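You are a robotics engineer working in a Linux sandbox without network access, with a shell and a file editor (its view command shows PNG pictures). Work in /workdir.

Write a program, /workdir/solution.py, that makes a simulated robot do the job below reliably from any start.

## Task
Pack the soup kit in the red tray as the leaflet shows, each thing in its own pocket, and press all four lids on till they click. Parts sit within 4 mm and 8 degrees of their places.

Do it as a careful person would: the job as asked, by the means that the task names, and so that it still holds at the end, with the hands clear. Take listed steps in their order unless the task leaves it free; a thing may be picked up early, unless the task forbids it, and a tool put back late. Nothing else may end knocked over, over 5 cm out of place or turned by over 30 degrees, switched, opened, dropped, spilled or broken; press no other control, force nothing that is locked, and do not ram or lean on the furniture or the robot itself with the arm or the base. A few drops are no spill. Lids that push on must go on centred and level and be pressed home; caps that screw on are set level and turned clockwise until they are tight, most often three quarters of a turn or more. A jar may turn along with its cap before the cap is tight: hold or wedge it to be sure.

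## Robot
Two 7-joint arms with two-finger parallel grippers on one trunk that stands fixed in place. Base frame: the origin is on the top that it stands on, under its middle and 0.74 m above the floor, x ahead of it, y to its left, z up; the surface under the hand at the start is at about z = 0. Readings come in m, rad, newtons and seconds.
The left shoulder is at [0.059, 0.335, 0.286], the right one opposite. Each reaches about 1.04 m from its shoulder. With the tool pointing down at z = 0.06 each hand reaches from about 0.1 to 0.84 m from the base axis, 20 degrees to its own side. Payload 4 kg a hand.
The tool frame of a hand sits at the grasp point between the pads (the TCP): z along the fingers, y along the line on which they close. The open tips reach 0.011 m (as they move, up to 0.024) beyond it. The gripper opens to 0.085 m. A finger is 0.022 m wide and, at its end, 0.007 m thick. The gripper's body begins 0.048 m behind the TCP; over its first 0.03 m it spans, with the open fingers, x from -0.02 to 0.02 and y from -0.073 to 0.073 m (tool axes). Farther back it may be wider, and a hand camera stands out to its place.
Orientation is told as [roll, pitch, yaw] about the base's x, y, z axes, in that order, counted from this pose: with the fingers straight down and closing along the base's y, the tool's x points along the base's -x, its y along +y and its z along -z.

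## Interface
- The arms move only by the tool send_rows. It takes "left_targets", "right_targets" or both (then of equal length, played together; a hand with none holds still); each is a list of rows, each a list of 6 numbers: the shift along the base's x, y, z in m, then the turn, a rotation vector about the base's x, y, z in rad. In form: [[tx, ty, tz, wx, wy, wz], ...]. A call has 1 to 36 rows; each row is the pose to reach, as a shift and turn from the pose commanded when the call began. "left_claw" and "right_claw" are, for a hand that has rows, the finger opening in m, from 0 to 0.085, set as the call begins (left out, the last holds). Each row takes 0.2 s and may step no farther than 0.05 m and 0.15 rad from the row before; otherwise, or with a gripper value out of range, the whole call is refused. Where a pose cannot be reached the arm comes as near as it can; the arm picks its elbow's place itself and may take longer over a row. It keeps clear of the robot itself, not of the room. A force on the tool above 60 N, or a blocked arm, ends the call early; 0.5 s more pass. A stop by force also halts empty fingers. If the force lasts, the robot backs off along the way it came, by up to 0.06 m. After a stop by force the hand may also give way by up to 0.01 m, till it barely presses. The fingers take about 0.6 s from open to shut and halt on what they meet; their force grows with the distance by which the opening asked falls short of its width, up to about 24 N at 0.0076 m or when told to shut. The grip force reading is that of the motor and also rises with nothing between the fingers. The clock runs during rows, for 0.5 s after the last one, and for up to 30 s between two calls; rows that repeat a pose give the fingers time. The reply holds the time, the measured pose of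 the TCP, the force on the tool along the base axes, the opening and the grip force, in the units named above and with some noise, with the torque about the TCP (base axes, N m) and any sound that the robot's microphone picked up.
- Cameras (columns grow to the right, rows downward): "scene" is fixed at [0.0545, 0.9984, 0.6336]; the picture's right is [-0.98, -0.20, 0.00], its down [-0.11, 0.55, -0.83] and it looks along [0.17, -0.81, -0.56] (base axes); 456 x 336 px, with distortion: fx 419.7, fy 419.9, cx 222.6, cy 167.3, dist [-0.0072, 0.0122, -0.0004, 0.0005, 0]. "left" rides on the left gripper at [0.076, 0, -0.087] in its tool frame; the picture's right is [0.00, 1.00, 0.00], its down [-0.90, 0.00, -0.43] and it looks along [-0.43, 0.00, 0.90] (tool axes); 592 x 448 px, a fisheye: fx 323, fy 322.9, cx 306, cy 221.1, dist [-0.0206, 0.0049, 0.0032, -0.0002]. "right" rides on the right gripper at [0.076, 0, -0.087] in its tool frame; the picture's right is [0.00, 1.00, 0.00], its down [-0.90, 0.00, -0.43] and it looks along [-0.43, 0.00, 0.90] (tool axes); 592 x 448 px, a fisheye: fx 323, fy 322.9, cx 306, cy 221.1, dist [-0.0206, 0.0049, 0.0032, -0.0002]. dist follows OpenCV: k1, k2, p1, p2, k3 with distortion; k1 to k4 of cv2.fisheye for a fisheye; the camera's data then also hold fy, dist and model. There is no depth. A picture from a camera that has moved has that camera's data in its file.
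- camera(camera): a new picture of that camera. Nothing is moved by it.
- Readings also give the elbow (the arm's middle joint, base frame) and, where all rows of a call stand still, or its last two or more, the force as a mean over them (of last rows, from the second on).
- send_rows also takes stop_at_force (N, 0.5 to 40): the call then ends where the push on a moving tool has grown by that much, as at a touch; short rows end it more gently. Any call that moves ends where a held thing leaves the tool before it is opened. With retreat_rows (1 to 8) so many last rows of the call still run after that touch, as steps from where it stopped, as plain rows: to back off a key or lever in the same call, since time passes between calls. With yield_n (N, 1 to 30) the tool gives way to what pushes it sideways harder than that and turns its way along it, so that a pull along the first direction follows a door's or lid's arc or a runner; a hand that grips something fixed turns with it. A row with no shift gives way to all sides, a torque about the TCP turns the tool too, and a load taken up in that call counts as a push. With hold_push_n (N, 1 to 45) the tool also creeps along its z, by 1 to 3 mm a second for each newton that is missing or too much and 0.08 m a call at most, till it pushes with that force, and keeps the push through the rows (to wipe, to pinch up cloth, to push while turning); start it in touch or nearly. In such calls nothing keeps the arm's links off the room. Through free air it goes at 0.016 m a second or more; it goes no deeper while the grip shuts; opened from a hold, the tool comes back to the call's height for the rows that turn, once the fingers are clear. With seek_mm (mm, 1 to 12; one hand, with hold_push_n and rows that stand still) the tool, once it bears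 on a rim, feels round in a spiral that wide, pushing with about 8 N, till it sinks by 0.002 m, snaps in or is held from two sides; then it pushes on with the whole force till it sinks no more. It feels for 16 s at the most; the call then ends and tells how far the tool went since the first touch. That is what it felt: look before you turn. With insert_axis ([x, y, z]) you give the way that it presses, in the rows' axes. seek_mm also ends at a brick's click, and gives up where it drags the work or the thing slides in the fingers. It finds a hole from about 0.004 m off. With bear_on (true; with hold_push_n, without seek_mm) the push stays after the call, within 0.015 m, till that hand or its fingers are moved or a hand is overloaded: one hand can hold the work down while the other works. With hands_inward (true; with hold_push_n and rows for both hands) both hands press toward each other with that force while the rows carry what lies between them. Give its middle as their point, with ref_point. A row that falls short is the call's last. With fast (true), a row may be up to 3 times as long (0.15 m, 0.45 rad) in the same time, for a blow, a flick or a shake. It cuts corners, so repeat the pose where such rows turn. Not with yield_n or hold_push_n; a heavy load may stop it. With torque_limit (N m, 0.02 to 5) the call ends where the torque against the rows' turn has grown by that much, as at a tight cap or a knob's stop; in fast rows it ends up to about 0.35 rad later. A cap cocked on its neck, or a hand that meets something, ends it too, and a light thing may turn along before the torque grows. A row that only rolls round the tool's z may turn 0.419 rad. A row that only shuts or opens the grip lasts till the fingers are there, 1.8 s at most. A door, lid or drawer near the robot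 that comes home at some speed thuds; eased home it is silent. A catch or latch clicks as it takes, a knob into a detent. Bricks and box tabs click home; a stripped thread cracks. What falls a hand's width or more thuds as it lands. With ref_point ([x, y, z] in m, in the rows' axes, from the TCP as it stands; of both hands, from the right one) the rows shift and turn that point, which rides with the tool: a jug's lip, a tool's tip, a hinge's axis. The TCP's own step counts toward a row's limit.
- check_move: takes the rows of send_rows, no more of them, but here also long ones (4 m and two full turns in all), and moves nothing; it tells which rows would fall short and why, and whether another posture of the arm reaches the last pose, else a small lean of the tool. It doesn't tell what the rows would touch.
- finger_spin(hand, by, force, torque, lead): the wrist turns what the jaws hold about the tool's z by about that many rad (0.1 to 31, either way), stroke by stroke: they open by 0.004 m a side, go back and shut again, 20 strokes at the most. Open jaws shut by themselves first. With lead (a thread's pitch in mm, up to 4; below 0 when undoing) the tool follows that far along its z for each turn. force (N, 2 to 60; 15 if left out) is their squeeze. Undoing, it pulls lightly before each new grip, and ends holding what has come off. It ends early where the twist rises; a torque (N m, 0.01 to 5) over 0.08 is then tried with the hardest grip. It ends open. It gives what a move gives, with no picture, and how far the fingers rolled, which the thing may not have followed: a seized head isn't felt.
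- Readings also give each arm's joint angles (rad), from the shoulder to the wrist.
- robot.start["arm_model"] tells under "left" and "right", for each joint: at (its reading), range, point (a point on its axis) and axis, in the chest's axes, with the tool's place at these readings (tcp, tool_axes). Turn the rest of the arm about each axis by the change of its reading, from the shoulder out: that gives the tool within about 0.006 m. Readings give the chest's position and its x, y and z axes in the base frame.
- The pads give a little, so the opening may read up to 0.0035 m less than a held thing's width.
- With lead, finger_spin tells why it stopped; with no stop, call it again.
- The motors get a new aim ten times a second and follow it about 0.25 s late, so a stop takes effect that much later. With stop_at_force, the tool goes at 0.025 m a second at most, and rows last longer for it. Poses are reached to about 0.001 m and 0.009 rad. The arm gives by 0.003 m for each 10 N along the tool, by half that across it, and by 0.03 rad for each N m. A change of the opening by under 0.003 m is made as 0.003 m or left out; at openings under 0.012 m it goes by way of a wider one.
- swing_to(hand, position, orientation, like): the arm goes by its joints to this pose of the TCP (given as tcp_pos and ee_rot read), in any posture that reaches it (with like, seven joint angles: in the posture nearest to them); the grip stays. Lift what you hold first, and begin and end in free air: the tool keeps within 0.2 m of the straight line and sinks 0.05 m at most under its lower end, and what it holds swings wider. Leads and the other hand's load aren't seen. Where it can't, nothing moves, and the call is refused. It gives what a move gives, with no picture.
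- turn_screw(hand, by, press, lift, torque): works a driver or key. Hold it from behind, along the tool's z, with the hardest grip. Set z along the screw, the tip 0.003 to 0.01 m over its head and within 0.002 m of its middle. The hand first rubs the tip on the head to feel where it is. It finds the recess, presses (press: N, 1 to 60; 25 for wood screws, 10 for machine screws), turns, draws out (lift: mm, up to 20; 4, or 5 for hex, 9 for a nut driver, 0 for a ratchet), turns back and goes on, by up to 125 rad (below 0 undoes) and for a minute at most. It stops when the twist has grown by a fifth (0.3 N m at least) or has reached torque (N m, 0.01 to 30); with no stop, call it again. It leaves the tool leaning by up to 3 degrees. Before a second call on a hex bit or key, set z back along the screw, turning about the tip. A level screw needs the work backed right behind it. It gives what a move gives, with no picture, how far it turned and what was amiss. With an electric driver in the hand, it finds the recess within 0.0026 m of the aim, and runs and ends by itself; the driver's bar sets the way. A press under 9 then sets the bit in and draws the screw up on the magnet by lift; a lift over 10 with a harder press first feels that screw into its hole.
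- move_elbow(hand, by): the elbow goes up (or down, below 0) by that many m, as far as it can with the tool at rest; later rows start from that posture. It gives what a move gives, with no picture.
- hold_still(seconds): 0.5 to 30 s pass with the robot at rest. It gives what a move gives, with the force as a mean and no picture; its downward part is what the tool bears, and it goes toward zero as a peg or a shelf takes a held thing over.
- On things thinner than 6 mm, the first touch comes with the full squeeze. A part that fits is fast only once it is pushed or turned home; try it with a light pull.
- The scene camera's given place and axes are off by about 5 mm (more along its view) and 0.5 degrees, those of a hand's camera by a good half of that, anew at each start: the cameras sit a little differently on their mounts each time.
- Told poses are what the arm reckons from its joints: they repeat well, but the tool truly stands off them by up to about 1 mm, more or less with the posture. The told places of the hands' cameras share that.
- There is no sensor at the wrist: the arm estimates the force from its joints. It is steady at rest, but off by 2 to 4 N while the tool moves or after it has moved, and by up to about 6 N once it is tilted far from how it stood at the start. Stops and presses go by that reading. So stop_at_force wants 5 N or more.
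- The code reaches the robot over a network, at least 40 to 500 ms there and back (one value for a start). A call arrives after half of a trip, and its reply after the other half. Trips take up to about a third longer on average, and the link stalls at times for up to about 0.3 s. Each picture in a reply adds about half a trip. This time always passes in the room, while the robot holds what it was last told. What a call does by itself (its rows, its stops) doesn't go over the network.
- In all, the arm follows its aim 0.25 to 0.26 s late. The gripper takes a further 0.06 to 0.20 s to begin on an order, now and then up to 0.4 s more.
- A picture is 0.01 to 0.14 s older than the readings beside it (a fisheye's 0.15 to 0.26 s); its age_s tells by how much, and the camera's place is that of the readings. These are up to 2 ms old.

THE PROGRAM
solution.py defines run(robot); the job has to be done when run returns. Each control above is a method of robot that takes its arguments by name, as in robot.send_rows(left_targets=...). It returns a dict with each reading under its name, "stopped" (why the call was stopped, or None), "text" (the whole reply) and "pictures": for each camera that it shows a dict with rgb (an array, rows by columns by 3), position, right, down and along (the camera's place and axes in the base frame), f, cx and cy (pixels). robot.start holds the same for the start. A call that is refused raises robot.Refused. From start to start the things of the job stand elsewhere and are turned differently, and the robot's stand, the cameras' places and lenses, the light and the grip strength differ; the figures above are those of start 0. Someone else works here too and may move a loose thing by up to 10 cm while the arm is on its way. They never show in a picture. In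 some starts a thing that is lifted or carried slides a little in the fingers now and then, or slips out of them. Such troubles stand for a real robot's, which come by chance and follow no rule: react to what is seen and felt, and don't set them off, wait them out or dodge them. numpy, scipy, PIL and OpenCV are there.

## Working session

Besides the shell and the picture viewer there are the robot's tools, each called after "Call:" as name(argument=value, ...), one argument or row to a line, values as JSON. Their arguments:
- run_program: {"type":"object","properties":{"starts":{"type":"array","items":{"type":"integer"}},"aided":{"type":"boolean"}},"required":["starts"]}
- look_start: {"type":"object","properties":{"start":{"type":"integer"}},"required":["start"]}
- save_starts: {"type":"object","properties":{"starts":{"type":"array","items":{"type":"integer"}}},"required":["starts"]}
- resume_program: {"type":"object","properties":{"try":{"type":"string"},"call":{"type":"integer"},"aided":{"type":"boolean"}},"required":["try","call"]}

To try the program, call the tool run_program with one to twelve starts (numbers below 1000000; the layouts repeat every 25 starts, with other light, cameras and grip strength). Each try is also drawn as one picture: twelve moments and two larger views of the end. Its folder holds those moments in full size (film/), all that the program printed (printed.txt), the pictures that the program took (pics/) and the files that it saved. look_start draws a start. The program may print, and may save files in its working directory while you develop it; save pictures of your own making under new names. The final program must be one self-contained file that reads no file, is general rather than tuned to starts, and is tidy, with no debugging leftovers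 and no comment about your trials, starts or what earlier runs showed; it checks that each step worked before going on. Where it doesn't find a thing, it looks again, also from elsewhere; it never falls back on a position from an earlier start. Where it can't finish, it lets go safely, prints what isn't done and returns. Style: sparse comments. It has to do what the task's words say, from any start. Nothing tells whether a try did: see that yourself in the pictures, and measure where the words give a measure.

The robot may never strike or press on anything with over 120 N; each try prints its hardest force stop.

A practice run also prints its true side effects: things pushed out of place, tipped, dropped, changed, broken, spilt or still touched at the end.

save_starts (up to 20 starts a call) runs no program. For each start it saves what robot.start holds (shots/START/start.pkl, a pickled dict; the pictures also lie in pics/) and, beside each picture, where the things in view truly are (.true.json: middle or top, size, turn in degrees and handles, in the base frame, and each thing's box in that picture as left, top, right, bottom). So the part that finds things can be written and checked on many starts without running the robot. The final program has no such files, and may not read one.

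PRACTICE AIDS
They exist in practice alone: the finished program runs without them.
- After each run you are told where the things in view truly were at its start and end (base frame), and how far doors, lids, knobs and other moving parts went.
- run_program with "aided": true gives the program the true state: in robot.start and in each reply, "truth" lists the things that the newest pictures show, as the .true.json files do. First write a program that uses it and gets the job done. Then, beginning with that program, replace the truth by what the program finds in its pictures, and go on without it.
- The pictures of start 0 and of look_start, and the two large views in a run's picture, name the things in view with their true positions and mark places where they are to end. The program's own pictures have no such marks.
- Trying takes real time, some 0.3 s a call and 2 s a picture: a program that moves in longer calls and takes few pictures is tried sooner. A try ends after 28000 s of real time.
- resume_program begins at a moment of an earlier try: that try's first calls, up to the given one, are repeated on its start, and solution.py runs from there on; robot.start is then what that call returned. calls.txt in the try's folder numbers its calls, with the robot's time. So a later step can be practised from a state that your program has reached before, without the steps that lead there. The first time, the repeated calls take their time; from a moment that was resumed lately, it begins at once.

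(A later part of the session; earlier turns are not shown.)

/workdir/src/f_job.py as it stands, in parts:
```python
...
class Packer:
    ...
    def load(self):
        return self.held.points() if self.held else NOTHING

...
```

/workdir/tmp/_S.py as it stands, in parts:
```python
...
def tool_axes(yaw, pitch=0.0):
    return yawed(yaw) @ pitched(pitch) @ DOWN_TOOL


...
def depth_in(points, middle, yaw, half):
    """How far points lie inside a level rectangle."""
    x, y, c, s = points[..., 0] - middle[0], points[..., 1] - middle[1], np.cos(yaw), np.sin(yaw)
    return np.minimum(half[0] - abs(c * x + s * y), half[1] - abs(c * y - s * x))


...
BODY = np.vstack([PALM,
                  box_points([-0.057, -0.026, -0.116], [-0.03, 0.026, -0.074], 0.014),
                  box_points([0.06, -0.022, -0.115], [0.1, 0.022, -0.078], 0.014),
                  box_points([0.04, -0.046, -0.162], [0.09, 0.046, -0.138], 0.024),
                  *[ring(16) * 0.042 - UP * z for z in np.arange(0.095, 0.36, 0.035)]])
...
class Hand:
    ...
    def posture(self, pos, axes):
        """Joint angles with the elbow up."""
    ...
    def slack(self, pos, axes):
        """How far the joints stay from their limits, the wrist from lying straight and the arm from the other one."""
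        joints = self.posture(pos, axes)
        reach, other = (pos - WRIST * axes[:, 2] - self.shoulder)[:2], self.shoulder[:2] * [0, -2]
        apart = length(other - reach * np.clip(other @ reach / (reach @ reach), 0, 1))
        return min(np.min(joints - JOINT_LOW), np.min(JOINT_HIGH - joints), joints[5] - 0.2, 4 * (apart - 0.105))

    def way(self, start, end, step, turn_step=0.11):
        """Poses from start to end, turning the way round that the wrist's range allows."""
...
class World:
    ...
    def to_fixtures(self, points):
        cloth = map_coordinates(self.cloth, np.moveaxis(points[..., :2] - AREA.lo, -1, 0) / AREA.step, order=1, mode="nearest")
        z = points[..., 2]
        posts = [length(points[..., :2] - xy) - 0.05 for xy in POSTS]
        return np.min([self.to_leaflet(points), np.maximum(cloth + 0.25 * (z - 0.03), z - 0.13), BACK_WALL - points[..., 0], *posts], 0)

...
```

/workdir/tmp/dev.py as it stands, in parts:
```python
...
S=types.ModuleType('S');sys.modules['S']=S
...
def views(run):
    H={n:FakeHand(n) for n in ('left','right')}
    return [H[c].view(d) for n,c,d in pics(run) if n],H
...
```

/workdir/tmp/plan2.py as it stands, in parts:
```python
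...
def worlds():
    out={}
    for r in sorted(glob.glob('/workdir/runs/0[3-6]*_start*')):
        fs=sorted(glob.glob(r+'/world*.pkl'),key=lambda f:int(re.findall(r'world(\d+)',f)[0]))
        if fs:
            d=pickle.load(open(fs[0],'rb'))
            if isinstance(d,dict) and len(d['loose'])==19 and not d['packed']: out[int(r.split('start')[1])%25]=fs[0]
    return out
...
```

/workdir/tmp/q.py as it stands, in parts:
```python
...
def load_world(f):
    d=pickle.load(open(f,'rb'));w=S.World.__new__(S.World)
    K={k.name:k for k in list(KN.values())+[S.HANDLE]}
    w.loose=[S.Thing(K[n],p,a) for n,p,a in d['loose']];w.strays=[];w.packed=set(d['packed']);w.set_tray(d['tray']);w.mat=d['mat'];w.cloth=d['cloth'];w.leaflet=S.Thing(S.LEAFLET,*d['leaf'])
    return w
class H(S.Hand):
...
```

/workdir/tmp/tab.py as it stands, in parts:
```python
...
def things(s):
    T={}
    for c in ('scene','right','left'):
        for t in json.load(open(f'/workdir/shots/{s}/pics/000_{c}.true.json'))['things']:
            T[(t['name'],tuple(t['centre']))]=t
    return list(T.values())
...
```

View /workdir/tmp/o.png

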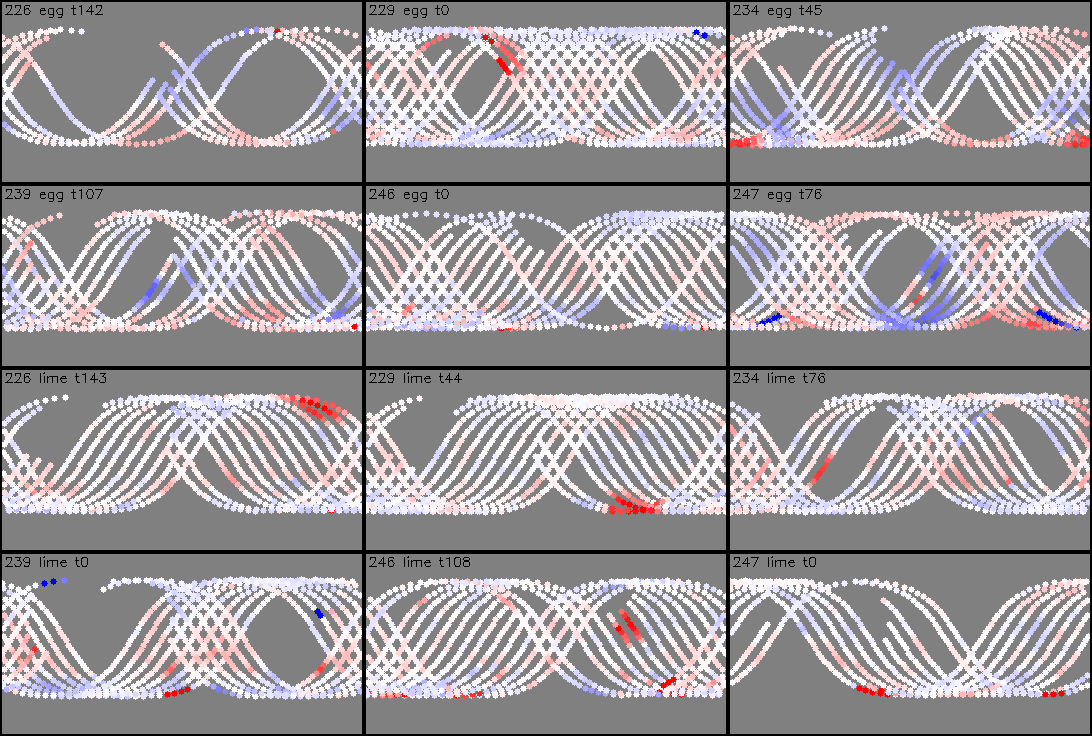

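```bash
cd /workdir; python3 - <<'X'
import glob,cv2,numpy as np
fs=sorted(glob.glob('/workdir/runs/061_start203/pics/*left.png'),key=lambda f:int(f.split('/')[-1].split('_')[0]))
sel=[f for f in fs if 120<int(f.split('/')[-1].split('_')[0])-936<187][::6][:4]
print(sel)
im=[cv2.imread(f) for f in sel]
cv2.imwrite('/workdir/tmp/o.png',np.vstack([np.hstack(im[:2]),np.hstack(im[2:])]))
X
```

```text
['/workdir/runs/061_start203/pics/1058_left.png', '/workdir/runs/061_start203/pics/1076_left.png', '/workdir/runs/061_start203/pics/1117_left.png']Traceback (most recent call last):
  File "<stdin>", line 6, in <module>
    return _nx.concatenate(arrs, 0, dtype=dtype, casting=casting)
           ~~~~~~~~~~~~~~~^^^^^^^^^^^^^^^^^^^^^^^^^^^^^^^^^^^^^^^
ValueError: all the input array dimensions except for the concatenation axis must match exactly, but along dimension 1, the array at index 0 has size 1184 and the array at index 1 has size 592
```

View /workdir/tmp/o.png

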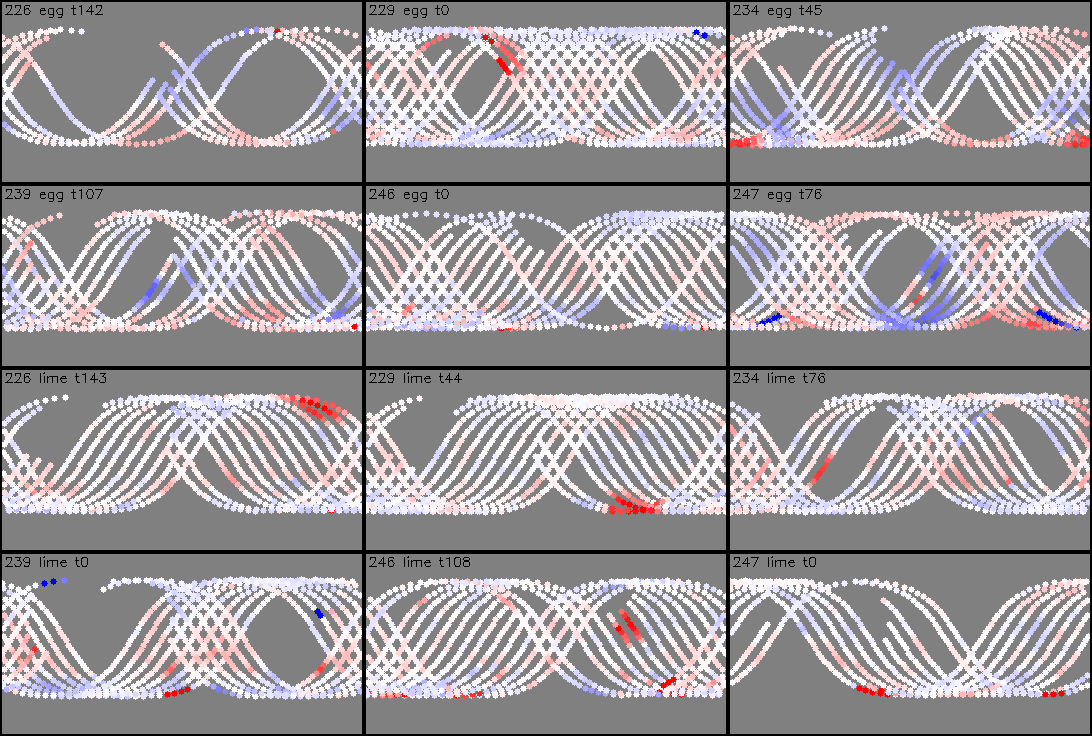

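View /workdir/runs/061_start203/pics/1076_left.png

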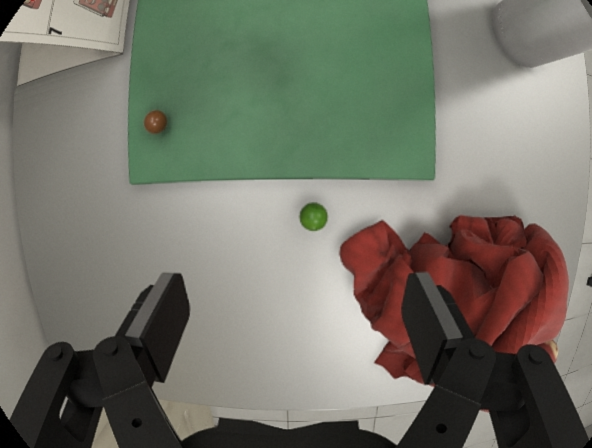

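Call:
run_program(
  starts=[251,259,264,260,272,271],
  aided=true,
)

```text
start 251: the program ran to its end; ended at 2623 s after 1644 calls; force stops 0; side effects: none; picture: runs/062_start251/film.png
truly, at the start (base frame, m): black soup ball middle [0.223, 0.283, 0.023], turned -129.0 degrees; black soup ball middle [0.147, 0.288, 0.013], turned -58.0 degrees; black soup ball middle [0.156, 0.461, 0.013], turned 84.0 degrees; white fish ball middle [0.311, 0.335, 0.023], turned -89.0 degrees; white fish ball middle [0.312, 0.408, 0.023], turned -78.0 degrees; white fish ball middle [0.31, 0.479, 0.023], turned -83.0 degrees; fried tofu piece middle [0.391, 0.331, 0.022], turned -115.0 degrees; fried tofu piece middle [0.455, 0.472, 0.022], turned -27.0 degrees; dumpling middle [0.48, 0.366, 0.024], turned -164.0 degrees; dumpling middle [0.458, 0.422, 0.024], turned 5.0 degrees; small lime middle [0.328, 0.566, 0.013], turned 56.0 degrees; braised quail egg middle [0.55, 0.454, 0.011], turned 51.0 degrees; white seasoning pot middle [0.24, 0.209, 0.023], turned -136.0 degrees; yellow seasoning pot middle [0.161, 0.104, 0.013], turned 84.0 degrees; blue seasoning pot middle [0.15, 0.383, 0.013], turned -151.0 degrees; pot lid middle [0.252, -0.064, 0.015], turned 73.0 degrees
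truly, at the end (base frame, m): black soup ball middle [0.362, 0.255, 0.026], turned -52.0 degrees; black soup ball middle [0.363, 0.214, 0.026], turned -56.0 degrees; black soup ball middle [0.363, 0.171, 0.026], turned 100.0 degrees; white fish ball middle [0.321, 0.255, 0.026], turned -133.0 degrees; white fish ball middle [0.323, 0.213, 0.026], turned -153.0 degrees; white fish ball middle [0.32, 0.171, 0.026], turned -53.0 degrees; fried tofu piece middle [0.324, 0.088, 0.025], turned -90.0 degrees; fried tofu piece middle [0.323, 0.129, 0.025], turned 0.0 degrees; dumpling middle [0.369, 0.087, 0.027], turned -149.0 degrees; dumpling middle [0.369, 0.129, 0.027], turned -27.0 degrees; small lime middle [0.412, 0.084, 0.026], turned 164.0 degrees; braised quail egg middle [0.448, 0.084, 0.025], turned -15.0 degrees; white seasoning pot middle [0.43, 0.244, 0.026], turned -91.0 degrees; yellow seasoning pot middle [0.429, 0.188, 0.026], turned 55.0 degrees; blue seasoning pot middle [0.429, 0.129, 0.026], turned -163.0 degrees; pot lid middle [0.43, 0.244, 0.037], turned 28.0 degrees
1525 Trouble: the tray lid has slid in the fingers
1644 The kit is packed and all four lids have clicked.
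calls 1644 t 2623.3 cpu 100

start 259: the program ran to its end; ended at 2299 s after 1369 calls; force stops 0; side effects: none; picture: runs/062_start259/film.png
truly, at the start (base frame, m): black soup ball middle [0.262, 0.171, 0.023], turned 116.0 degrees; black soup ball middle [0.162, 0.33, 0.013], turned -155.0 degrees; black soup ball middle [0.229, 0.482, 0.023], turned -78.0 degrees; white fish ball middle [0.311, 0.335, 0.023], turned -89.0 degrees; white fish ball middle [0.312, 0.408, 0.023], turned -78.0 degrees; white fish ball middle [0.134, 0.493, 0.013], turned 24.0 degrees; fried tofu piece middle [0.391, 0.331, 0.022], turned -115.0 degrees; fried tofu piece middle [0.484, 0.516, 0.022], turned 97.0 degrees; dumpling middle [0.49, 0.323, 0.024], turned -74.0 degrees; dumpling middle [0.403, 0.41, 0.024], turned 77.0 degrees; small lime middle [0.348, 0.592, 0.013], turned -175.0 degrees; braised quail egg middle [0.574, 0.419, 0.012], turned -97.0 degrees; white seasoning pot middle [0.171, 0.419, 0.013], turned 71.0 degrees; yellow seasoning pot middle [0.213, 0.064, 0.023], turned 125.0 degrees; blue seasoning pot middle [0.183, 0.264, 0.02], turned -49.0 degrees; pot lid middle [0.216, -0.019, 0.015], turned 178.0 degrees
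truly, at the end (base frame, m): black soup ball middle [0.365, 0.257, 0.026], turned 56.0 degrees; black soup ball middle [0.366, 0.215, 0.026], turned 158.0 degrees; black soup ball middle [0.365, 0.172, 0.026], turned -46.0 degrees; white fish ball middle [0.323, 0.256, 0.026], turned -133.0 degrees; white fish ball middle [0.325, 0.215, 0.026], turned -168.0 degrees; white fish ball middle [0.325, 0.173, 0.026], turned 56.0 degrees; fried tofu piece middle [0.327, 0.089, 0.025], turned 180.0 degrees; fried tofu piece middle [0.327, 0.131, 0.025], turned 180.0 degrees; dumpling middle [0.373, 0.089, 0.027], turned -165.0 degrees; dumpling middle [0.372, 0.131, 0.027], turned 46.0 degrees; small lime middle [0.415, 0.085, 0.026], turned -150.0 degrees; braised quail egg middle [0.448, 0.088, 0.025], turned -67.0 degrees; white seasoning pot middle [0.432, 0.247, 0.026], turned 71.0 degrees; yellow seasoning pot middle [0.431, 0.188, 0.026], turned 126.0 degrees; blue seasoning pot middle [0.432, 0.131, 0.026], turned 164.0 degrees; pot lid middle [0.432, 0.247, 0.037], turned 16.0 degrees
1369 The kit is packed and all four lids have clicked.
calls 1369 t 2298.5 cpu 97

start 264: the program ran to its end; ended at 2298 s after 1435 calls; force stops 0; side effects: none; picture: runs/062_start264/film.png
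truly, at the start (base frame, m): black soup ball middle [0.137, 0.28, 0.013], turned 105.0 degrees; black soup ball middle [0.229, 0.407, 0.023], turned -93.0 degrees; black soup ball middle [0.23, 0.482, 0.023], turned -78.0 degrees; white fish ball middle [0.311, 0.334, 0.023], turned -89.0 degrees; white fish ball middle [0.152, 0.445, 0.013], turned -135.0 degrees; white fish ball middle [0.156, 0.342, 0.013], turned -36.0 degrees; fried tofu piece middle [0.38, 0.339, 0.022], turned 159.0 degrees; fried tofu piece middle [0.391, 0.404, 0.022], turned -99.0 degrees; dumpling middle [0.473, 0.33, 0.024], turned -91.0 degrees; dumpling middle [0.507, 0.424, 0.024], turned 66.0 degrees; small lime middle [0.384, 0.461, 0.023], turned 123.0 degrees; braised quail egg middle [0.543, 0.518, 0.011], turned 76.0 degrees; white seasoning pot middle [0.227, 0.22, 0.023], turned 141.0 degrees; yellow seasoning pot middle [0.221, 0.074, 0.023], turned -74.0 degrees; blue seasoning pot middle [0.138, 0.188, 0.013], turned -91.0 degrees; pot lid middle [0.254, -0.115, 0.015], turned -96.0 degrees
truly, at the end (base frame, m): black soup ball middle [0.364, 0.254, 0.026], turned 88.0 degrees; black soup ball middle [0.363, 0.213, 0.026], turned -47.0 degrees; black soup ball middle [0.365, 0.171, 0.026], turned -46.0 degrees; white fish ball middle [0.323, 0.255, 0.026], turned -133.0 degrees; white fish ball middle [0.322, 0.171, 0.026], turned -119.0 degrees; white fish ball middle [0.323, 0.212, 0.026], turned -65.0 degrees; fried tofu piece middle [0.324, 0.087, 0.025], turned -179.0 degrees; fried tofu piece middle [0.325, 0.129, 0.025], turned -90.0 degrees; dumpling middle [0.37, 0.087, 0.027], turned -75.0 degrees; dumpling middle [0.37, 0.129, 0.027], turned 95.0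 degrees; small lime middle [0.413, 0.086, 0.026], turned 136.0 degrees; braised quail egg middle [0.447, 0.085, 0.025], turned -47.0 degrees; white seasoning pot middle [0.43, 0.244, 0.026], turned 82.0 degrees; yellow seasoning pot middle [0.431, 0.186, 0.026], turned -89.0 degrees; blue seasoning pot middle [0.431, 0.129, 0.026], turned -75.0 degrees; pot lid middle [0.43, 0.244, 0.037], turned -138.0 degrees
674 Trouble: the tofu has moved
1435 The kit is packed and all four lids have clicked.
calls 1435 t 2298.4 cpu 102

start 260: the program ran to its end; ended at 2440 s after 1376 calls; force stops 0; side effects: none; picture: runs/062_start260/film.png
truly, at the start (base frame, m): black soup ball middle [0.168, 0.345, 0.013], turned 65.0 degrees; black soup ball middle [0.229, 0.407, 0.023], turned -93.0 degrees; black soup ball middle [0.23, 0.482, 0.023], turned -78.0 degrees; white fish ball middle [0.146, 0.449, 0.013], turned -43.0 degrees; white fish ball middle [0.312, 0.407, 0.023], turned -78.0 degrees; white fish ball middle [0.31, 0.479, 0.023], turned -83.0 degrees; fried tofu piece middle [0.394, 0.353, 0.022], turned 153.0 degrees; fried tofu piece middle [0.391, 0.404, 0.022], turned -99.0 degrees; dumpling middle [0.473, 0.33, 0.024], turned -91.0 degrees; dumpling middle [0.506, 0.401, 0.024], turned -10.0 degrees; small lime middle [0.161, 0.512, 0.013], turned -29.0 degrees; braised quail egg middle [0.561, 0.509, 0.011], turned -34.0 degrees; white seasoning pot middle [0.168, 0.244, 0.013], turned 62.0 degrees; yellow seasoning pot middle [0.171, 0.07, 0.013], turned 41.0 degrees; blue seasoning pot middle [0.227, 0.315, 0.023], turned -177.0 degrees; pot lid middle [0.188, -0.007, 0.013], turned -64.0 degrees
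truly, at the end (base frame, m): black soup ball middle [0.363, 0.259, 0.026], turned -11.0 degrees; black soup ball middle [0.366, 0.216, 0.026], turned -46.0 degrees; black soup ball middle [0.365, 0.172, 0.026], turned -47.0 degrees; white fish ball middle [0.322, 0.173, 0.026], turned -24.0 degrees; white fish ball middle [0.323, 0.257, 0.026], turned -93.0 degrees; white fish ball middle [0.323, 0.216, 0.026], turned 98.0 degrees; fried tofu piece middle [0.326, 0.089, 0.025], turned -179.0 degrees; fried tofu piece middle [0.326, 0.131, 0.025], turned -90.0 degrees; dumpling middle [0.371, 0.089, 0.027], turned -92.0 degrees; dumpling middle [0.371, 0.132, 0.027], turned 21.0 degrees; small lime middle [0.414, 0.087, 0.026], turned -29.0 degrees; braised quail egg middle [0.448, 0.088, 0.025], turned -42.0 degrees; white seasoning pot middle [0.43, 0.247, 0.026], turned 90.0 degrees; yellow seasoning pot middle [0.431, 0.19, 0.026], turned 26.0 degrees; blue seasoning pot middle [0.432, 0.131, 0.026], turned 169.0 degrees; pot lid middle [0.431, 0.19, 0.037], turned -43.0 degrees
1376 The kit is packed and all four lids have clicked.
calls 1376 t 2440.2 cpu 88

start 272: the program ran to its end; ended at 2150 s after 1353 calls; force stops 0; side effects: none; picture: runs/062_start272/film.png
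truly, at the start (base frame, m): black soup ball middle [0.296, 0.247, 0.023], turned 165.0 degrees; black soup ball middle [0.229, 0.307, 0.023], turned -93.0 degrees; black soup ball middle [0.229, 0.382, 0.023], turned -78.0 degrees; white fish ball middle [0.136, 0.1, 0.013], turned 92.0 degrees; white fish ball middle [0.312, 0.308, 0.023], turned -78.0 degrees; white fish ball middle [0.31, 0.379, 0.023], turned -83.0 degrees; fried tofu piece middle [0.38, 0.25, 0.022], turned -115.0 degrees; fried tofu piece middle [0.474, 0.357, 0.022], turned 175.0 degrees; dumpling middle [0.454, 0.27, 0.024], turned -116.0 degrees; dumpling middle [0.479, 0.455, 0.014], turned 171.0 degrees; small lime middle [0.178, 0.429, 0.013], turned 71.0 degrees; braised quail egg middle [0.529, 0.313, 0.011], turned -131.0 degrees; white seasoning pot middle [0.165, 0.262, 0.013], turned -133.0 degrees; yellow seasoning pot middle [0.198, 0.053, 0.023], turned -15.0 degrees; blue seasoning pot middle [0.173, 0.172, 0.013], turned 99.0 degrees; pot lid middle [0.145, -0.054, 0.005], turned -149.0 degrees
truly, at the end (base frame, m): black soup ball middle [0.366, 0.157, 0.026], turned 105.0 degrees; black soup ball middle [0.366, 0.115, 0.026], turned -169.0 degrees; black soup ball middle [0.364, 0.071, 0.026], turned -64.0 degrees; white fish ball middle [0.322, 0.113, 0.026], turned 109.0 degrees; white fish ball middle [0.322, 0.156, 0.026], turned -124.0 degrees; white fish ball middle [0.323, 0.072, 0.026], turned -143.0 degrees; fried tofu piece middle [0.326, -0.012, 0.025], turned -179.0 degrees; fried tofu piece middle [0.325, 0.03, 0.025], turned 180.0 degrees; dumpling middle [0.372, -0.013, 0.027], turned -101.0 degrees; dumpling middle [0.372, 0.03, 0.027], turned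 -180.0 degrees; small lime middle [0.414, -0.014, 0.026], turned 86.0 degrees; braised quail egg middle [0.448, -0.014, 0.025], turned 30.0 degrees; white seasoning pot middle [0.431, 0.146, 0.026], turned -120.0 degrees; yellow seasoning pot middle [0.431, 0.088, 0.026], turned -15.0 degrees; blue seasoning pot middle [0.43, 0.03, 0.026], turned 69.0 degrees; pot lid middle [0.431, 0.088, 0.037], turned -163.0 degrees
102 Trouble: the white pot was missed
822 Trouble: the dumpling is not where it was
1353 The kit is packed and all four lids have clicked.
calls 1353 t 2150.4 cpu 160

start 271: the program ran to its end; ended at 2375 s after 1386 calls; force stops 0; side effects: none; picture: runs/062_start271/film.png
truly, at the start (base frame, m): black soup ball middle [0.258, 0.309, 0.023], turned -101.0 degrees; black soup ball middle [0.137, 0.475, 0.013], turned -84.0 degrees; black soup ball middle [0.155, 0.311, 0.013], turned -162.0 degrees; white fish ball middle [0.152, 0.182, 0.013], turned -178.0 degrees; white fish ball middle [0.312, 0.408, 0.023], turned -78.0 degrees; white fish ball middle [0.31, 0.479, 0.023], turned -83.0 degrees; fried tofu piece middle [0.391, 0.331, 0.022], turned -115.0 degrees; fried tofu piece middle [0.502, 0.534, 0.017], turned -98.0 degrees; dumpling middle [0.491, 0.328, 0.024], turned 131.0 degrees; dumpling middle [0.544, 0.464, 0.014], turned 101.0 degrees; small lime middle [0.312, 0.553, 0.013], turned 155.0 degrees; braised quail egg middle [0.438, 0.486, 0.022], turned -93.0 degrees; white seasoning pot middle [0.168, 0.249, 0.013], turned -75.0 degrees; yellow seasoning pot middle [0.179, -0.078, 0.018], turned 160.0 degrees; blue seasoning pot middle [0.146, 0.397, 0.013], turned 168.0 degrees; pot lid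 middle [0.119, 0.032, 0.005], turned 117.0 degrees
truly, at the end (base frame, m): black soup ball middle [0.362, 0.256, 0.026], turned -26.0 degrees; black soup ball middle [0.363, 0.172, 0.026], turned -70.0 degrees; black soup ball middle [0.364, 0.214, 0.026], turned 143.0 degrees; white fish ball middle [0.321, 0.256, 0.026], turned 140.0 degrees; white fish ball middle [0.322, 0.214, 0.026], turned -167.0 degrees; white fish ball middle [0.321, 0.172, 0.026], turned -82.0 degrees; fried tofu piece middle [0.325, 0.087, 0.025], turned -179.0 degrees; fried tofu piece middle [0.325, 0.131, 0.025], turned -89.0 degrees; dumpling middle [0.37, 0.089, 0.027], turned 146.0 degrees; dumpling middle [0.37, 0.131, 0.027], turned -150.0 degrees; small lime middle [0.413, 0.088, 0.026], turned -120.0 degrees; braised quail egg middle [0.447, 0.087, 0.025], turned -132.0 degrees; white seasoning pot middle [0.429, 0.247, 0.026], turned -45.0 degrees; yellow seasoning pot middle [0.43, 0.19, 0.026], turned 171.0 degrees; blue seasoning pot middle [0.43, 0.132, 0.026], turned -176.0 degrees; pot lid middle [0.43, 0.19, 0.037], turned 102.0 degrees
1386 The kit is packed and all four lids have clicked.
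calls 1386 t 2375.1 cpu 110
```

```bash
cd /workdir; cp -r src tmp/src_v8; for r in runs/062_*; do echo $r; grep -E "PRINT|STOPPED|SLIDE|ROUTE|REFUSED|check_stance" $r/log.txt | cut -c1-150 | grep -v "left the tool"; done; cat tmp/off.py
```

```text
runs/062_start251
 326  616.4    SLIDE yellow seasoning pot [ 1.5  0.4 19.8] tilt 0
 331  623.0     SLIDE yellow seasoning pot [ 0.2 -0.4 14.1] tilt 0
 333  625.7    SLIDE yellow seasoning pot [-0.2 -0.8 12. ] tilt 0
 368  701.8     SLIDE blue seasoning pot [ 0.3  0.4 15.9] tilt 2
 372  707.6     SLIDE blue seasoning pot [-0.5  0.6 13.9] tilt 1
 373  708.9    SLIDE blue seasoning pot [ 0.1 -0.3 11.8] tilt 0
 798 1421.0   check_stance False <lime [327.  565.7  13. ] tilt 0 yaw 0 s0.85> az 0 TRUE TILT 143 
 901 1544.0   check_stance True <lime [399.4 448.8  23. ] tilt 143 yaw -45 s0.82> az 135 TRUE TILT 143 
1002 1689.0   check_stance True <lime [399.4 449.7  23. ] tilt 44 yaw -105 s0.81> az -105 TRUE TILT 44 
1105 1816.8   check_stance True <lime [399.9 449.6  23. ] tilt 0 yaw 0 s0.82> az 0 TRUE TILT 0 
1142 1878.5   check_stance False <egg [549.5 453.5  11.5] tilt 0 yaw 0 s0.80> az 0 TRUE TILT 142 
1242 2000.1   check_stance True <egg [418.9 360.1  21.5] tilt 143 yaw 155 s0.80> az -25 TRUE TILT 142 
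1357 2158.3   check_stance True <egg [420.1 358.9  21.5] tilt 76 yaw -60 s0.83> az -60 TRUE TILT 76 
1456 2286.8   check_stance True <egg [450.4 448.5  21.5] tilt 0 yaw 0 s0.84> az 0 TRUE TILT 0 
1525 2392.7  PRINT Trouble: the tray lid has slid in the fingers
1644 2623.3  PRINT The kit is packed and all four lids have clicked.
runs/062_start259
 113  245.1    SLIDE white seasoning pot [ 2.6 -0.6 -0.9] tilt 1
 217  443.1     SLIDE blue seasoning pot [-0.2 -0.5 -2.1] tilt 37
 301  593.3    SLIDE pot lid [ 0.6  0.6 -2. ] tilt 0
 338  664.5     SLIDE yellow seasoning pot [-1.7  1.  15. ] tilt 2
 339  665.8    SLIDE yellow seasoning pot [-2.3 -0.2 12.3] tilt 0
 341  668.8    SLIDE yellow seasoning pot [-2.9  0.1 10.2] tilt 0
 371  726.4     SLIDE blue seasoning pot [-0.7  1.  14. ] tilt 0
 373  729.1    SLIDE blue seasoning pot [-1.3  1.  11.9] tilt 0
 840 1564.8   check_stance False <lime [348.2 592.3  13. ] tilt 0 yaw 0 s0.84> az 0 TRUE TILT 76 
 946 1693.6   check_stance True <lime [400.5 449.9  23. ] tilt 76 yaw -85 s0.80> az -85 TRUE TILT 76 
1049 1833.2   check_stance True <lime [402.3 449.9  23. ] tilt 0 yaw 0 s0.81> az 0 TRUE TILT 0 
1090 1903.4   check_stance False <egg [575.  419.3  11.5] tilt 0 yaw 0 s0.81> az 0 TRUE TILT 45 
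1189 2032.8   check_stance True <egg [419.6 360.8  21.5] tilt 44 yaw -170 s0.84> az -170 TRUE TILT 45 
1202 2058.3     ROUTE cost [0.7 inf inf inf 0.6 0.1 0. ] at [420.2 357.6  96.4] ax(yaw -0 slant 10) F [-0.8 -0.4  0.7] open 23.7/2.6N to [426.7 371.6 
1286 2164.7   check_stance True <egg [422.8 359.3  21.5] tilt 0 yaw 0 s0.85> az 0 TRUE TILT 0 
1369 2298.5  PRINT The kit is packed and all four lids have clicked.
runs/062_start260
 223  468.4     SLIDE white seasoning pot [-0.9  0.3 13.7] tilt 0
 227  474.9    SLIDE white seasoning pot [-0.5 -0.  11.4] tilt 0
 332  696.6     SLIDE blue seasoning pot [-0.8  0.1 13.4] tilt 0
 333  698.1    SLIDE blue seasoning pot [ 0.2 -0.2 11.6] tilt 0
 844 1636.6   check_stance False <lime [161.3 512.6  13. ] tilt 0 yaw 0 s0.84> az 0 TRUE TILT 0 
 950 1785.1   check_stance True <lime [410.7 420.9  23. ] tilt 0 yaw 0 s0.82> az 0 TRUE TILT 0 
 985 1849.9   check_stance False <egg [561.6 509.7  11.5] tilt 0 yaw 0 s0.82> az 0 TRUE TILT 142 
1088 1994.0   check_stance True <egg [421.3 390.6  21.5] tilt 143 yaw 70 s0.85> az -110 TRUE TILT 142 
1189 2144.3   check_stance True <egg [419.9 390.3  21.5] tilt 76 yaw -105 s0.83> az -105 TRUE TILT 76 
1294 2297.3   check_stance True <egg [409.2 440.8  21.5] tilt 0 yaw 0 s0.84> az 0 TRUE TILT 0 
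1376 2440.2  PRINT The kit is packed and all four lids have clicked.
runs/062_start264
 202  396.5    SLIDE pot lid [-1.2  0.1 -1.6] tilt 4
 291  555.0     SLIDE blue seasoning pot [-1.1 -0.2 13.7] tilt 0
 294  559.0    SLIDE blue seasoning pot [-1.4 -0.1 11.7] tilt 0
 674 1218.2  PRINT Trouble: the tofu has moved
 899 1611.5     SLIDE dumpling [-0.7 -0.1 -1.9] tilt 0
 991 1713.8   check_stance True <lime [383.6 460.2  23. ] tilt 0 yaw 0 s0.82> az 0 TRUE TILT 0 
1029 1775.4   check_stance False <egg [543.2 517.9  11.5] tilt 0 yaw 0 s0.77> az 0 TRUE TILT 107 
1130 1895.5   check_stance True <egg [419.9 360.1  21.5] tilt 108 yaw 160 s0.82> az -20 TRUE TILT 107 
1235 2030.3   check_stance True <egg [419.9 358.7  21.5] tilt 44 yaw -90 s0.83> az -90 TRUE TILT 45 
1349 2167.8   check_stance True <egg [419.9 360.6  21.5] tilt 0 yaw 0 s0.84> az 0 TRUE TILT 0 
1435 2298.4  PRINT The kit is packed and all four lids have clicked.
runs/062_start271
 266  551.8     SLIDE white seasoning pot [-0.4 -0.4 14. ] tilt 0
 268  554.6    SLIDE white seasoning pot [-1.  -0.5 11.9] tilt 0
 369  741.1     SLIDE blue seasoning pot [ 0.8  0.6 13.9] tilt 0
 370  742.4    SLIDE blue seasoning pot [ 1.8 -0.3 12.2] tilt 1
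 519 1008.8     SLIDE black soup ball [ 0.3 -2.   0.6] tilt 0
 887 1675.9   check_stance False <lime [311.6 553.3  13. ] tilt 0 yaw 0 s0.83> az 0 TRUE TILT 108 
 987 1810.7   check_stance True <lime [419.4 358.8  23. ] tilt 108 yaw -100 s0.79> az 80 TRUE TILT 108 
 988 1816.4    ROUTE cost [inf inf 0.8 0.3 0.  0. ] at [391.6 351.8  73. ] ax(yaw 15 slant 0) F [-1.5  1.  -1.2] open 39.2/0.1N to [421.4 370.4  87.1]
1089 1953.2   check_stance True <lime [419.9 360.5  23. ] tilt 44 yaw 75 s0.81> az 75 TRUE TILT 44 
1191 2089.8   check_stance True <lime [418.9 360.5  23. ] tilt 0 yaw 0 s0.80> az 0 TRUE TILT 0 
1308 2242.4   check_stance True <egg [436.7 486.1  21.5] tilt 0 yaw 0 s0.84> az 0 TRUE TILT 0 
1386 2375.1  PRINT The kit is packed and all four lids have clicked.
runs/062_start272
 102  213.7  PRINT Trouble: the white pot was missed
 286  573.2     SLIDE blue seasoning pot [-2.  -0.2 -0.4] tilt 1
 415  782.7     SLIDE blue seasoning pot [-1.5 -0.3 16.5] tilt 0
 416  784.0     SLIDE blue seasoning pot [-1.  -0.6 14.2] tilt 0
 418  786.5    SLIDE blue seasoning pot [-1.7 -0.1 12.3] tilt 0
 810 1394.2    SLIDE dumpling [-4.4  0.3  6.4] tilt 64
 811 1399.8     SLIDE dumpling [-6.4 -0.2  6.3] tilt 28
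 815 1409.2     SLIDE dumpling [-8.4  0.   6. ] tilt 29
 822 1419.4  PRINT Trouble: the dumpling is not where it was
 926 1614.9   check_stance False <lime [178.5 429.4  13. ] tilt 0 yaw 0 s0.83> az 0 TRUE TILT 0 
1027 1724.1   check_stance True <lime [301.1 260.5  23. ] tilt 0 yaw 0 s0.83> az 0 TRUE TILT 0 
1064 1794.9   check_stance False <egg [530.1 313.3  11.5] tilt 0 yaw 0 s0.81> az 0 TRUE TILT 76 
1164 1902.8   check_stance True <egg [419.9 258.7  21.5] tilt 76 yaw 10 s0.83> az 10 TRUE TILT 76 
1268 2025.2   check_stance True <egg [420.9 259.3  21.5] tilt 0 yaw 0 s0.84> az 0 TRUE TILT 0 
1291 2061.3     SLIDE braised quail egg [ 2.   0.  -0.9] tilt 1
1353 2150.4  PRINT The kit is packed and all four lids have clicked.
# offsets of the packed things from a tray pose fitted to the truth: python3 tmp/off.py run [all]
import sys,json,numpy as np
from scipy.optimize import least_squares
P={'white seasoning pot':[(48,74)],'yellow seasoning pot':[(48,16)],'blue seasoning pot':[(48,-42)],'white fish ball':[(-60,84),(-60,42),(-60,0)],
'black soup ball':[(-18,84),(-18,42),(-18,0)],'fried tofu piece':[(-58,-84),(-58,-42)],'dumpling':[(-12,-84),(-12,-42)],'small lime':[(31,-86)],'braised quail egg':[(65,-86)]}
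def offsets(T):
    T=[(n,np.array(c[:2])*1000) for n,c in T if n in P]
    def res(x):
        R=np.array([[np.cos(x[2]),-np.sin(x[2])],[np.sin(x[2]),np.cos(x[2])]])
        out=[]
        for n,c in T:
            d=(c-x[:2])@R-np.array(P[n]); out.append(d[np.hypot(*d.T).argmin()])
        return np.array(out)
    w=np.array([0 if 'egg' in n else 1 for n,c in T])[:,None]
    x0=np.r_[[c for n,c in T if n=='yellow seasoning pot'][0]-(48,16),0]
    x=least_squares(lambda x:(res(x)*w).ravel(),x0,loss='soft_l1').x
    return x,[(n,d) for (n,c),d in zip(T,res(x))]
if __name__=='__main__':
  for run in sys.argv[1:]:
    last=None
    L=[json.loads(l) for l in open(f'/workdir/runs/{run}/views.jsonl')]
    for v in L:
        T=[(o['name'],o['centre']) for o in v['truth'] or []]
        if sum(n in P for n,c in T)<15: continue
        x,o=offsets(T)
        if max(np.hypot(*d) for n,d in o)>8: continue
        e=[d for n,d in o if 'egg' in n][0]; t=[(q['tilt'],q['yaw']) for q in v['truth'] if 'egg' in q['name']][0]
        s='%s tray %.1f %.1f %.2f egg %s %.1f tilt %s worst other %s'%(run,x[0],x[1],np.degrees(x[2]),e.round(1),np.hypot(*e),t,max((round(np.hypot(*d),1),n) for n,d in o if 'egg' not in n))
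        if s!=last: print(v['n'],s)
        last=s
```

```bash
cd /workdir; for r in runs/062_*; do python3 tmp/off.py $(basename $r) | tail -1 | cut -c1-200; python3 - $r <<'X'
import json,sys
L=[json.loads(l) for l in open(sys.argv[1]+'/views.jsonl')]
T=[v for v in L if v['truth'] and any('egg' in o['name'] for o in v['truth'])][-1]
print('   ',T['n'],[(o['name'],o['tilt']) for o in T['truth'] if o['tilt']])
X
done; awk '$1>=1189&&$1<=1208' runs/062_start259/log.txt | cut -c1-260;  awk '$1>=987&&$1<=994' runs/062_start271/log.txt | cut -c1-260
```

```text
1488 062_start251 tray 381.7 171.2 -0.02 egg [ 1.4 -1.2] 1.8 tilt (0, -15.0) worst other (np.float64(1.7), 'white fish ball')
    1626 []
1314 062_start259 tray 382.9 172.3 0.31 egg [-1.4  0.4] 1.4 tilt (0, -67.0) worst other (np.float64(1.7), 'yellow seasoning pot')
    1351 []
1326 062_start260 tray 383.2 173.8 0.23 egg [-0.5 -0.1] 0.5 tilt (0, -42.0) worst other (np.float64(1.8), 'fried tofu piece')
    1361 []
1383 062_start264 tray 382.4 170.6 -0.11 egg [-0.2  0.5] 0.5 tilt (0, -47.0) worst other (np.float64(1.5), 'black soup ball')
    1416 []
1337 062_start271 tray 382.5 173.4 0.67 egg [-0.6 -1.1] 1.3 tilt (0, -132.0) worst other (np.float64(1.6), 'black soup ball')
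    1368 []
1297 062_start272 tray 383.0 71.6 -0.08 egg [-0.9  0.5] 1.1 tilt (0, 30.0) worst other (np.float64(2.4), 'black soup ball')
    1335 []
1189 2032.8    BALL egg [0.41956, 0.36079, 0.0215] views 23
1189 2032.8   check_stance True <egg [419.6 360.8  21.5] tilt 44 yaw -170 s0.84> az -170 TRUE TILT 45 
1189 2032.8   plan [<left off [ 0.  0. 19.] pitch 45>, [[420.2 357.4  40.2], ax(yaw -1 slant 11)], False] 
1189 2032.8   pick <egg [419.6 360.8  21.5] tilt 44 yaw -170 s0.84> <left off [ 0.  0. 19.] pitch 45> [420.2 357.4  40.2] ax(yaw -1 slant 11)
1190 2035.4    grip 35.2 -> at [392.1 353.3  73. ] ax(yaw 15 slant 0) F [ 0.4 -1.4 -0.1] open 35.2/0.1N 
1193 2041.7    settle err [0.4 0.2 0.4] 
1195 2042.6    fit in pick <egg [420.  360.5  21.5] tilt 44 yaw -170 s0.88> moved [ 0.4 -0.2  0. ] colour 0.10  | true braised quail egg [-1.  -0.5  0.5]
1197 2050.2    lower True to [420.2 357.4  40.2] at [420.5 357.8  40. ] ax(yaw -1 slant 10) F [-0.2 -1.8  0.7] open 35.2/0.1N 
1197 2050.2    settle err [ 0.3  0.4 -0.2] 
1198 2052.1    grip 25.2 -> at [420.5 357.7  40. ] ax(yaw -1 slant 11) F [-0.3 -0.6  0.8] open 25.2/0.1N 
1199 2054.0    grip 23.0 -> at [420.5 357.8  40. ] ax(yaw -1 slant 11) F [-0.4 -0.6  0.6] open 23.7/2.5N 
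1202 2058.3   set_aside <egg [419.6 360.8  21.5] tilt 44 yaw -170 s0.84>
1202 2058.3     ROUTE cost [0.7 inf inf inf 0.6 0.1 0. ] at [420.2 357.6  96.4] ax(yaw -0 slant 10) F [-0.8 -0.4  0.7] open 23.7/2.6N to [426.7 371.6  86.7] ax(yaw 60 slant 45)
1204 2064.3     settle err [-0.3 -0.3  0.4] 
1204 2064.3    bring [[426.7 371.6  35.9], ax(yaw 60 slant 45)] 
1206 2071.3    lower True to [426.7 371.6  35.9] at [427.  371.7  36.3] ax(yaw 60 slant 45) F [1.3 1.  0.6] open 23.7/2.3N 
1206 2071.3    let_go
1207 2073.1     grip 26.2 -> at [427.  371.7  36.3] ax(yaw 60 slant 45) F [1.3 0.9 0.7] open 25.9/0.2N 
1208 2076.2  transfer 17
1208 2076.2   plan [<left off [ 0.  0. 19.] pitch 0>, [[420.  360.   41.9], ax(yaw 60 slant 0)], True] 
1208 2076.2   use left
 987 1810.7    BALL lime [0.41939, 0.35883, 0.023] views 23
 987 1810.7   check_stance True <lime [419.4 358.8  23. ] tilt 108 yaw -100 s0.79> az 80 TRUE TILT 108 
 987 1810.7   plan [<left off [ 0.  0. 19.] pitch 70>, [[421.4 370.4  38. ], ax(yaw 80 slant 38)], False] cpu 3.2
 987 1810.7   pick <lime [419.4 358.8  23. ] tilt 108 yaw -100 s0.79> <left off [ 0.  0. 19.] pitch 70> [421.4 370.4  38. ] ax(yaw 80 slant 38)
 988 1816.4    grip 38.6 -> at [391.6 351.8  73. ] ax(yaw 15 slant 0) F [-1.5  1.  -1.2] open 39.2/0.1N 
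 988 1816.4    ROUTE cost [inf inf 0.8 0.3 0.  0. ] at [391.6 351.8  73. ] ax(yaw 15 slant 0) F [-1.5  1.  -1.2] open 39.2/0.1N to [421.4 370.4  87.1] ax(yaw 80 slant 38)
 994 1828.3    settle err [-0.  -0.3 -0.3] 
```

```bash
cd /workdir/tmp; cat > q2.py <<'X'
from q import *
import glob
for run,pos,yaw,to in (('062_start271',[.3916,.3518,.073],15,([.4214,.3704,.0871],80,38)),):
    f=sorted(glob.glob('/workdir/runs/%s/world*.pkl'%run))[0]
    w=load_world(f);w.loose=[t for t in w.loose if t.kind in (S.HANDLE,)]
    h=H('left',pos,S.tool_axes(np.radians(yaw)),0.039)
    for sg in (1,-1):
        ax=S.tool_axes(np.radians(to[1]),sg*np.radians(to[2]))
        for p,a in zip(*h.way((h.pos,h.axes),(np.array(to[0]),ax),0.04,0.3)):
            body=p+S.BODY@a.T
            print(sg,p.round(3),'slack %.2f'%h.slack(p,a),h.posture(p,a).round(2),'room %.3f'%w.to_fixtures(body).min())
X
python3 q2.py; grep -n "ROUTE" /workdir/runs/059_*/log.txt | wc -l
```

```text
1 [0.4  0.35 0.07] slack 0.02 [-0.17  0.48  0.    2.15 -0.2   0.55  3.03] room 0.138
1 [0.4  0.36 0.08] slack 0.01 [-0.26  0.52  0.    2.1  -0.34  0.65  3.04] room 0.133
1 [0.41 0.36 0.08] slack 0.05 [-0.34  0.56  0.    2.04 -0.42  0.76  3.  ] room 0.131
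1 [0.41 0.36 0.08] slack 0.14 [-0.41  0.62  0.    1.97 -0.48  0.87  2.91] room 0.127
1 [0.42 0.37 0.09] slack 0.26 [-0.47  0.68  0.    1.9  -0.52  0.99  2.79] room 0.121
1 [0.42 0.37 0.09] slack 0.39 [-0.52  0.75  0.    1.82 -0.56  1.11  2.66] room 0.118
-1 [0.4  0.35 0.07] slack 0.27 [0.03 0.46 0.   2.21 0.24 0.47 2.45] room 0.142
-1 [0.4  0.36 0.08] slack 0.28 [0.12 0.47 0.   2.21 0.47 0.5  1.96] room 0.142
-1 [0.41 0.36 0.08] slack 0.29 [0.2  0.5  0.   2.2  0.66 0.56 1.52] room 0.138
-1 [0.41 0.36 0.08] slack 0.30 [0.28 0.53 0.   2.19 0.8  0.64 1.14] room 0.135
-1 [0.42 0.37 0.09] slack 0.32 [0.36 0.58 0.   2.17 0.89 0.72 0.8 ] room 0.134
-1 [0.42 0.37 0.09] slack 0.34 [0.42 0.63 0.   2.15 0.96 0.82 0.49] room 0.127
2
```

```bash
cd /workdir/tmp; cat tab.py | head -30; ls /workdir/shots | tr '\n' ' '; python3 - <<'X'
import json,glob
f=sorted(glob.glob('/workdir/shots/18/pics/*.true.json'))
print(f)
d=json.load(open(f[0]));print(str(d)[:700])
X
```

```text
import json,sys
def things(s):
    T={}
    for c in ('scene','right','left'):
        for t in json.load(open(f'/workdir/shots/{s}/pics/000_{c}.true.json'))['things']:
            T[(t['name'],tuple(t['centre']))]=t
    return list(T.values())
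if __name__=='__main__':
    import collections
    N=collections.defaultdict(list)
    for s in range(25):
        for t in things(s): N[t['name']].append((s,t))
    for n,l in N.items():
        import numpy as np
        c=np.array([t['centre'] for s,t in l])
        print(n,len(l),c.min(0),c.max(0),set(tuple(t['size']) for s,t in l), set(k for s,t in l for k in t))
        print('   tilted:',[(s,t['centre'],t['tilt']) for s,t in l if t['tilt']>2])
0 1 10 11 12 13 14 15 16 17 18 19 2 20 21 22 23 24 25 26 27 3 4 5 6 7 8 9 ['/workdir/shots/18/pics/000_left.true.json', '/workdir/shots/18/pics/000_right.true.json', '/workdir/shots/18/pics/000_scene.true.json']
{'time_s': 0.0, 'things': [{'name': 'black soup ball', 'centre': [0.174, 0.201, 0.013], 'size': [0.028, 0.028, 0.026], 'yaw': 155.0, 'tilt': 52, 'foot_top_z': [-0.011, 0.036], 'box': [100, -55, 134, -24]}, {'name': 'black soup ball', 'centre': [0.152, 0.377, 0.013], 'size': [0.028, 0.028, 0.026], 'yaw': -109.0, 'tilt': 0, 'foot_top_z': [0.0, 0.026], 'box': [232, -92, 262, -69]}, {'name': 'black soup ball', 'centre': [0.229, 0.382, 0.023], 'size': [0.028, 0.028, 0.026], 'yaw': -78.0, 'tilt': 0, 'foot_top_z': [0.01, 0.036], 'box': [234, -43, 263, -19]}, {'name': 'white fish ball', 'centre': [0.311, 0.235, 0.023], 'size': [0.028, 0.028, 0.026], 'yaw': -89.0, 'tilt': 0, 'foot_top_z': [0.01, 0.03
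```

```bash
cd /workdir/tmp; cat > q3.py <<'X'
from plan2 import *
from tab import things
Wd=worlds()
rows=[]
for s in range(25):
    P,W=load(Wd[s])
    for t in things(s):
        if any(k in t['name'] for k in ('ball','lime','egg')):
            d=S.depth_in(np.array(t['centre']),*W.mat)*1000
            if abs(d)<45 or t['tilt']: rows.append((round(d),s,t['name'].split()[0],t['tilt']))
for k in (('black','white'),('small','braised')):
    print(sorted((d,s,n[:2],t) for d,s,n,t in rows if n in k))
X
python3 q3.py
```

```text
[(-45, 17, 'wh', 0), (-44, 4, 'bl', 0), (-44, 11, 'bl', 0), (-43, 14, 'wh', 0), (-42, 0, 'bl', 0), (-42, 5, 'bl', 0), (-42, 6, 'bl', 0), (-42, 18, 'bl', 0), (-42, 21, 'wh', 0), (-39, 1, 'bl', 0), (-39, 7, 'bl', 0), (-39, 14, 'wh', 0), (-39, 21, 'bl', 0), (-38, 12, 'wh', 0), (-38, 15, 'wh', 0), (-37, 7, 'wh', 0), (-36, 0, 'bl', 0), (-36, 19, 'wh', 0), (-33, 9, 'bl', 0), (-30, 24, 'bl', 0), (-27, 10, 'bl', 0), (-19, 18, 'bl', 52), (-19, 20, 'bl', 0), (2, 11, 'bl', 0), (10, 3, 'bl', 0), (11, 16, 'bl', 0), (29, 1, 'bl', 0), (33, 3, 'bl', 0), (34, 2, 'bl', 0), (34, 5, 'bl', 0), (34, 9, 'bl', 0), (34, 10, 'bl', 0), (34, 10, 'bl', 0), (34, 14, 'bl', 0), (34, 14, 'bl', 0), (34, 15, 'bl', 0), (34, 16, 'bl', 0), (34, 20, 'bl', 0), (34, 22, 'bl', 0), (34, 22, 'bl', 0), (35, 2, 'bl', 0), (35, 7, 'bl', 0), (35, 8, 'bl', 0), (35, 8, 'bl', 0), (35, 12, 'bl', 0), (35, 12, 'bl', 0), (35, 17, 'bl', 0), (35, 18, 'bl', 0), (35, 19, 'bl', 0), (35, 19, 'bl', 0), (35, 20, 'bl', 0), (35, 23, 'bl', 0), (35, 24, 'bl', 0), (36, 6, 'bl', 0), (36, 17, 'bl', 0), (38, 12, 'wh', 0), (40, 0, 'wh', 0), (40, 1, 'wh', 0), (40, 4, 'wh', 0), (40, 5, 'wh', 0), (40, 6, 'wh', 0), (40, 10, 'wh', 0), (40, 11, 'wh', 0), (40, 13, 'wh', 0), (40, 16, 'wh', 0), (40, 18, 'wh', 0), (40, 21, 'wh',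 0), (40, 22, 'wh', 0), (40, 23, 'wh', 0), (41, 8, 'wh', 0), (41, 15, 'wh', 0), (41, 20, 'wh', 0)]
[(-73, 9, 'sm', 76), (-64, 7, 'br', 45), (-62, 9, 'br', 45), (-52, 23, 'br', 107), (-50, 6, 'br', 45), (-50, 10, 'br', 142), (-47, 1, 'sm', 143), (-41, 20, 'sm', 0), (-39, 1, 'br', 142), (-37, 3, 'sm', 108), (-34, 10, 'sm', 0), (-34, 21, 'sm', 108), (-32, 14, 'br', 107), (-31, 15, 'br', 107), (-27, 0, 'sm', 108), (-22, 16, 'sm', 0), (-21, 6, 'sm', 0), (-19, 18, 'sm', 0), (-18, 12, 'sm', 0), (-18, 22, 'br', 76), (-17, 13, 'sm', 0), (-17, 22, 'sm', 0), (-15, 4, 'sm', 44), (-15, 24, 'sm', 0), (3, 17, 'br', 0), (3, 24, 'br', 0), (5, 5, 'br', 0), (7, 16, 'br', 0), (12, 11, 'br', 0), (13, 18, 'br', 0), (15, 19, 'br', 0), (17, 12, 'br', 0), (19, 2, 'sm', 0), (20, 2, 'br', 0), (21, 4, 'br', 0), (22, 0, 'br', 0), (27, 19, 'sm', 0), (32, 21, 'br', 0), (36, 5, 'sm', 0), (36, 23, 'sm', 0), (39, 15, 'sm', 0), (40, 3, 'br', 0), (40, 20, 'br', 0)]
```

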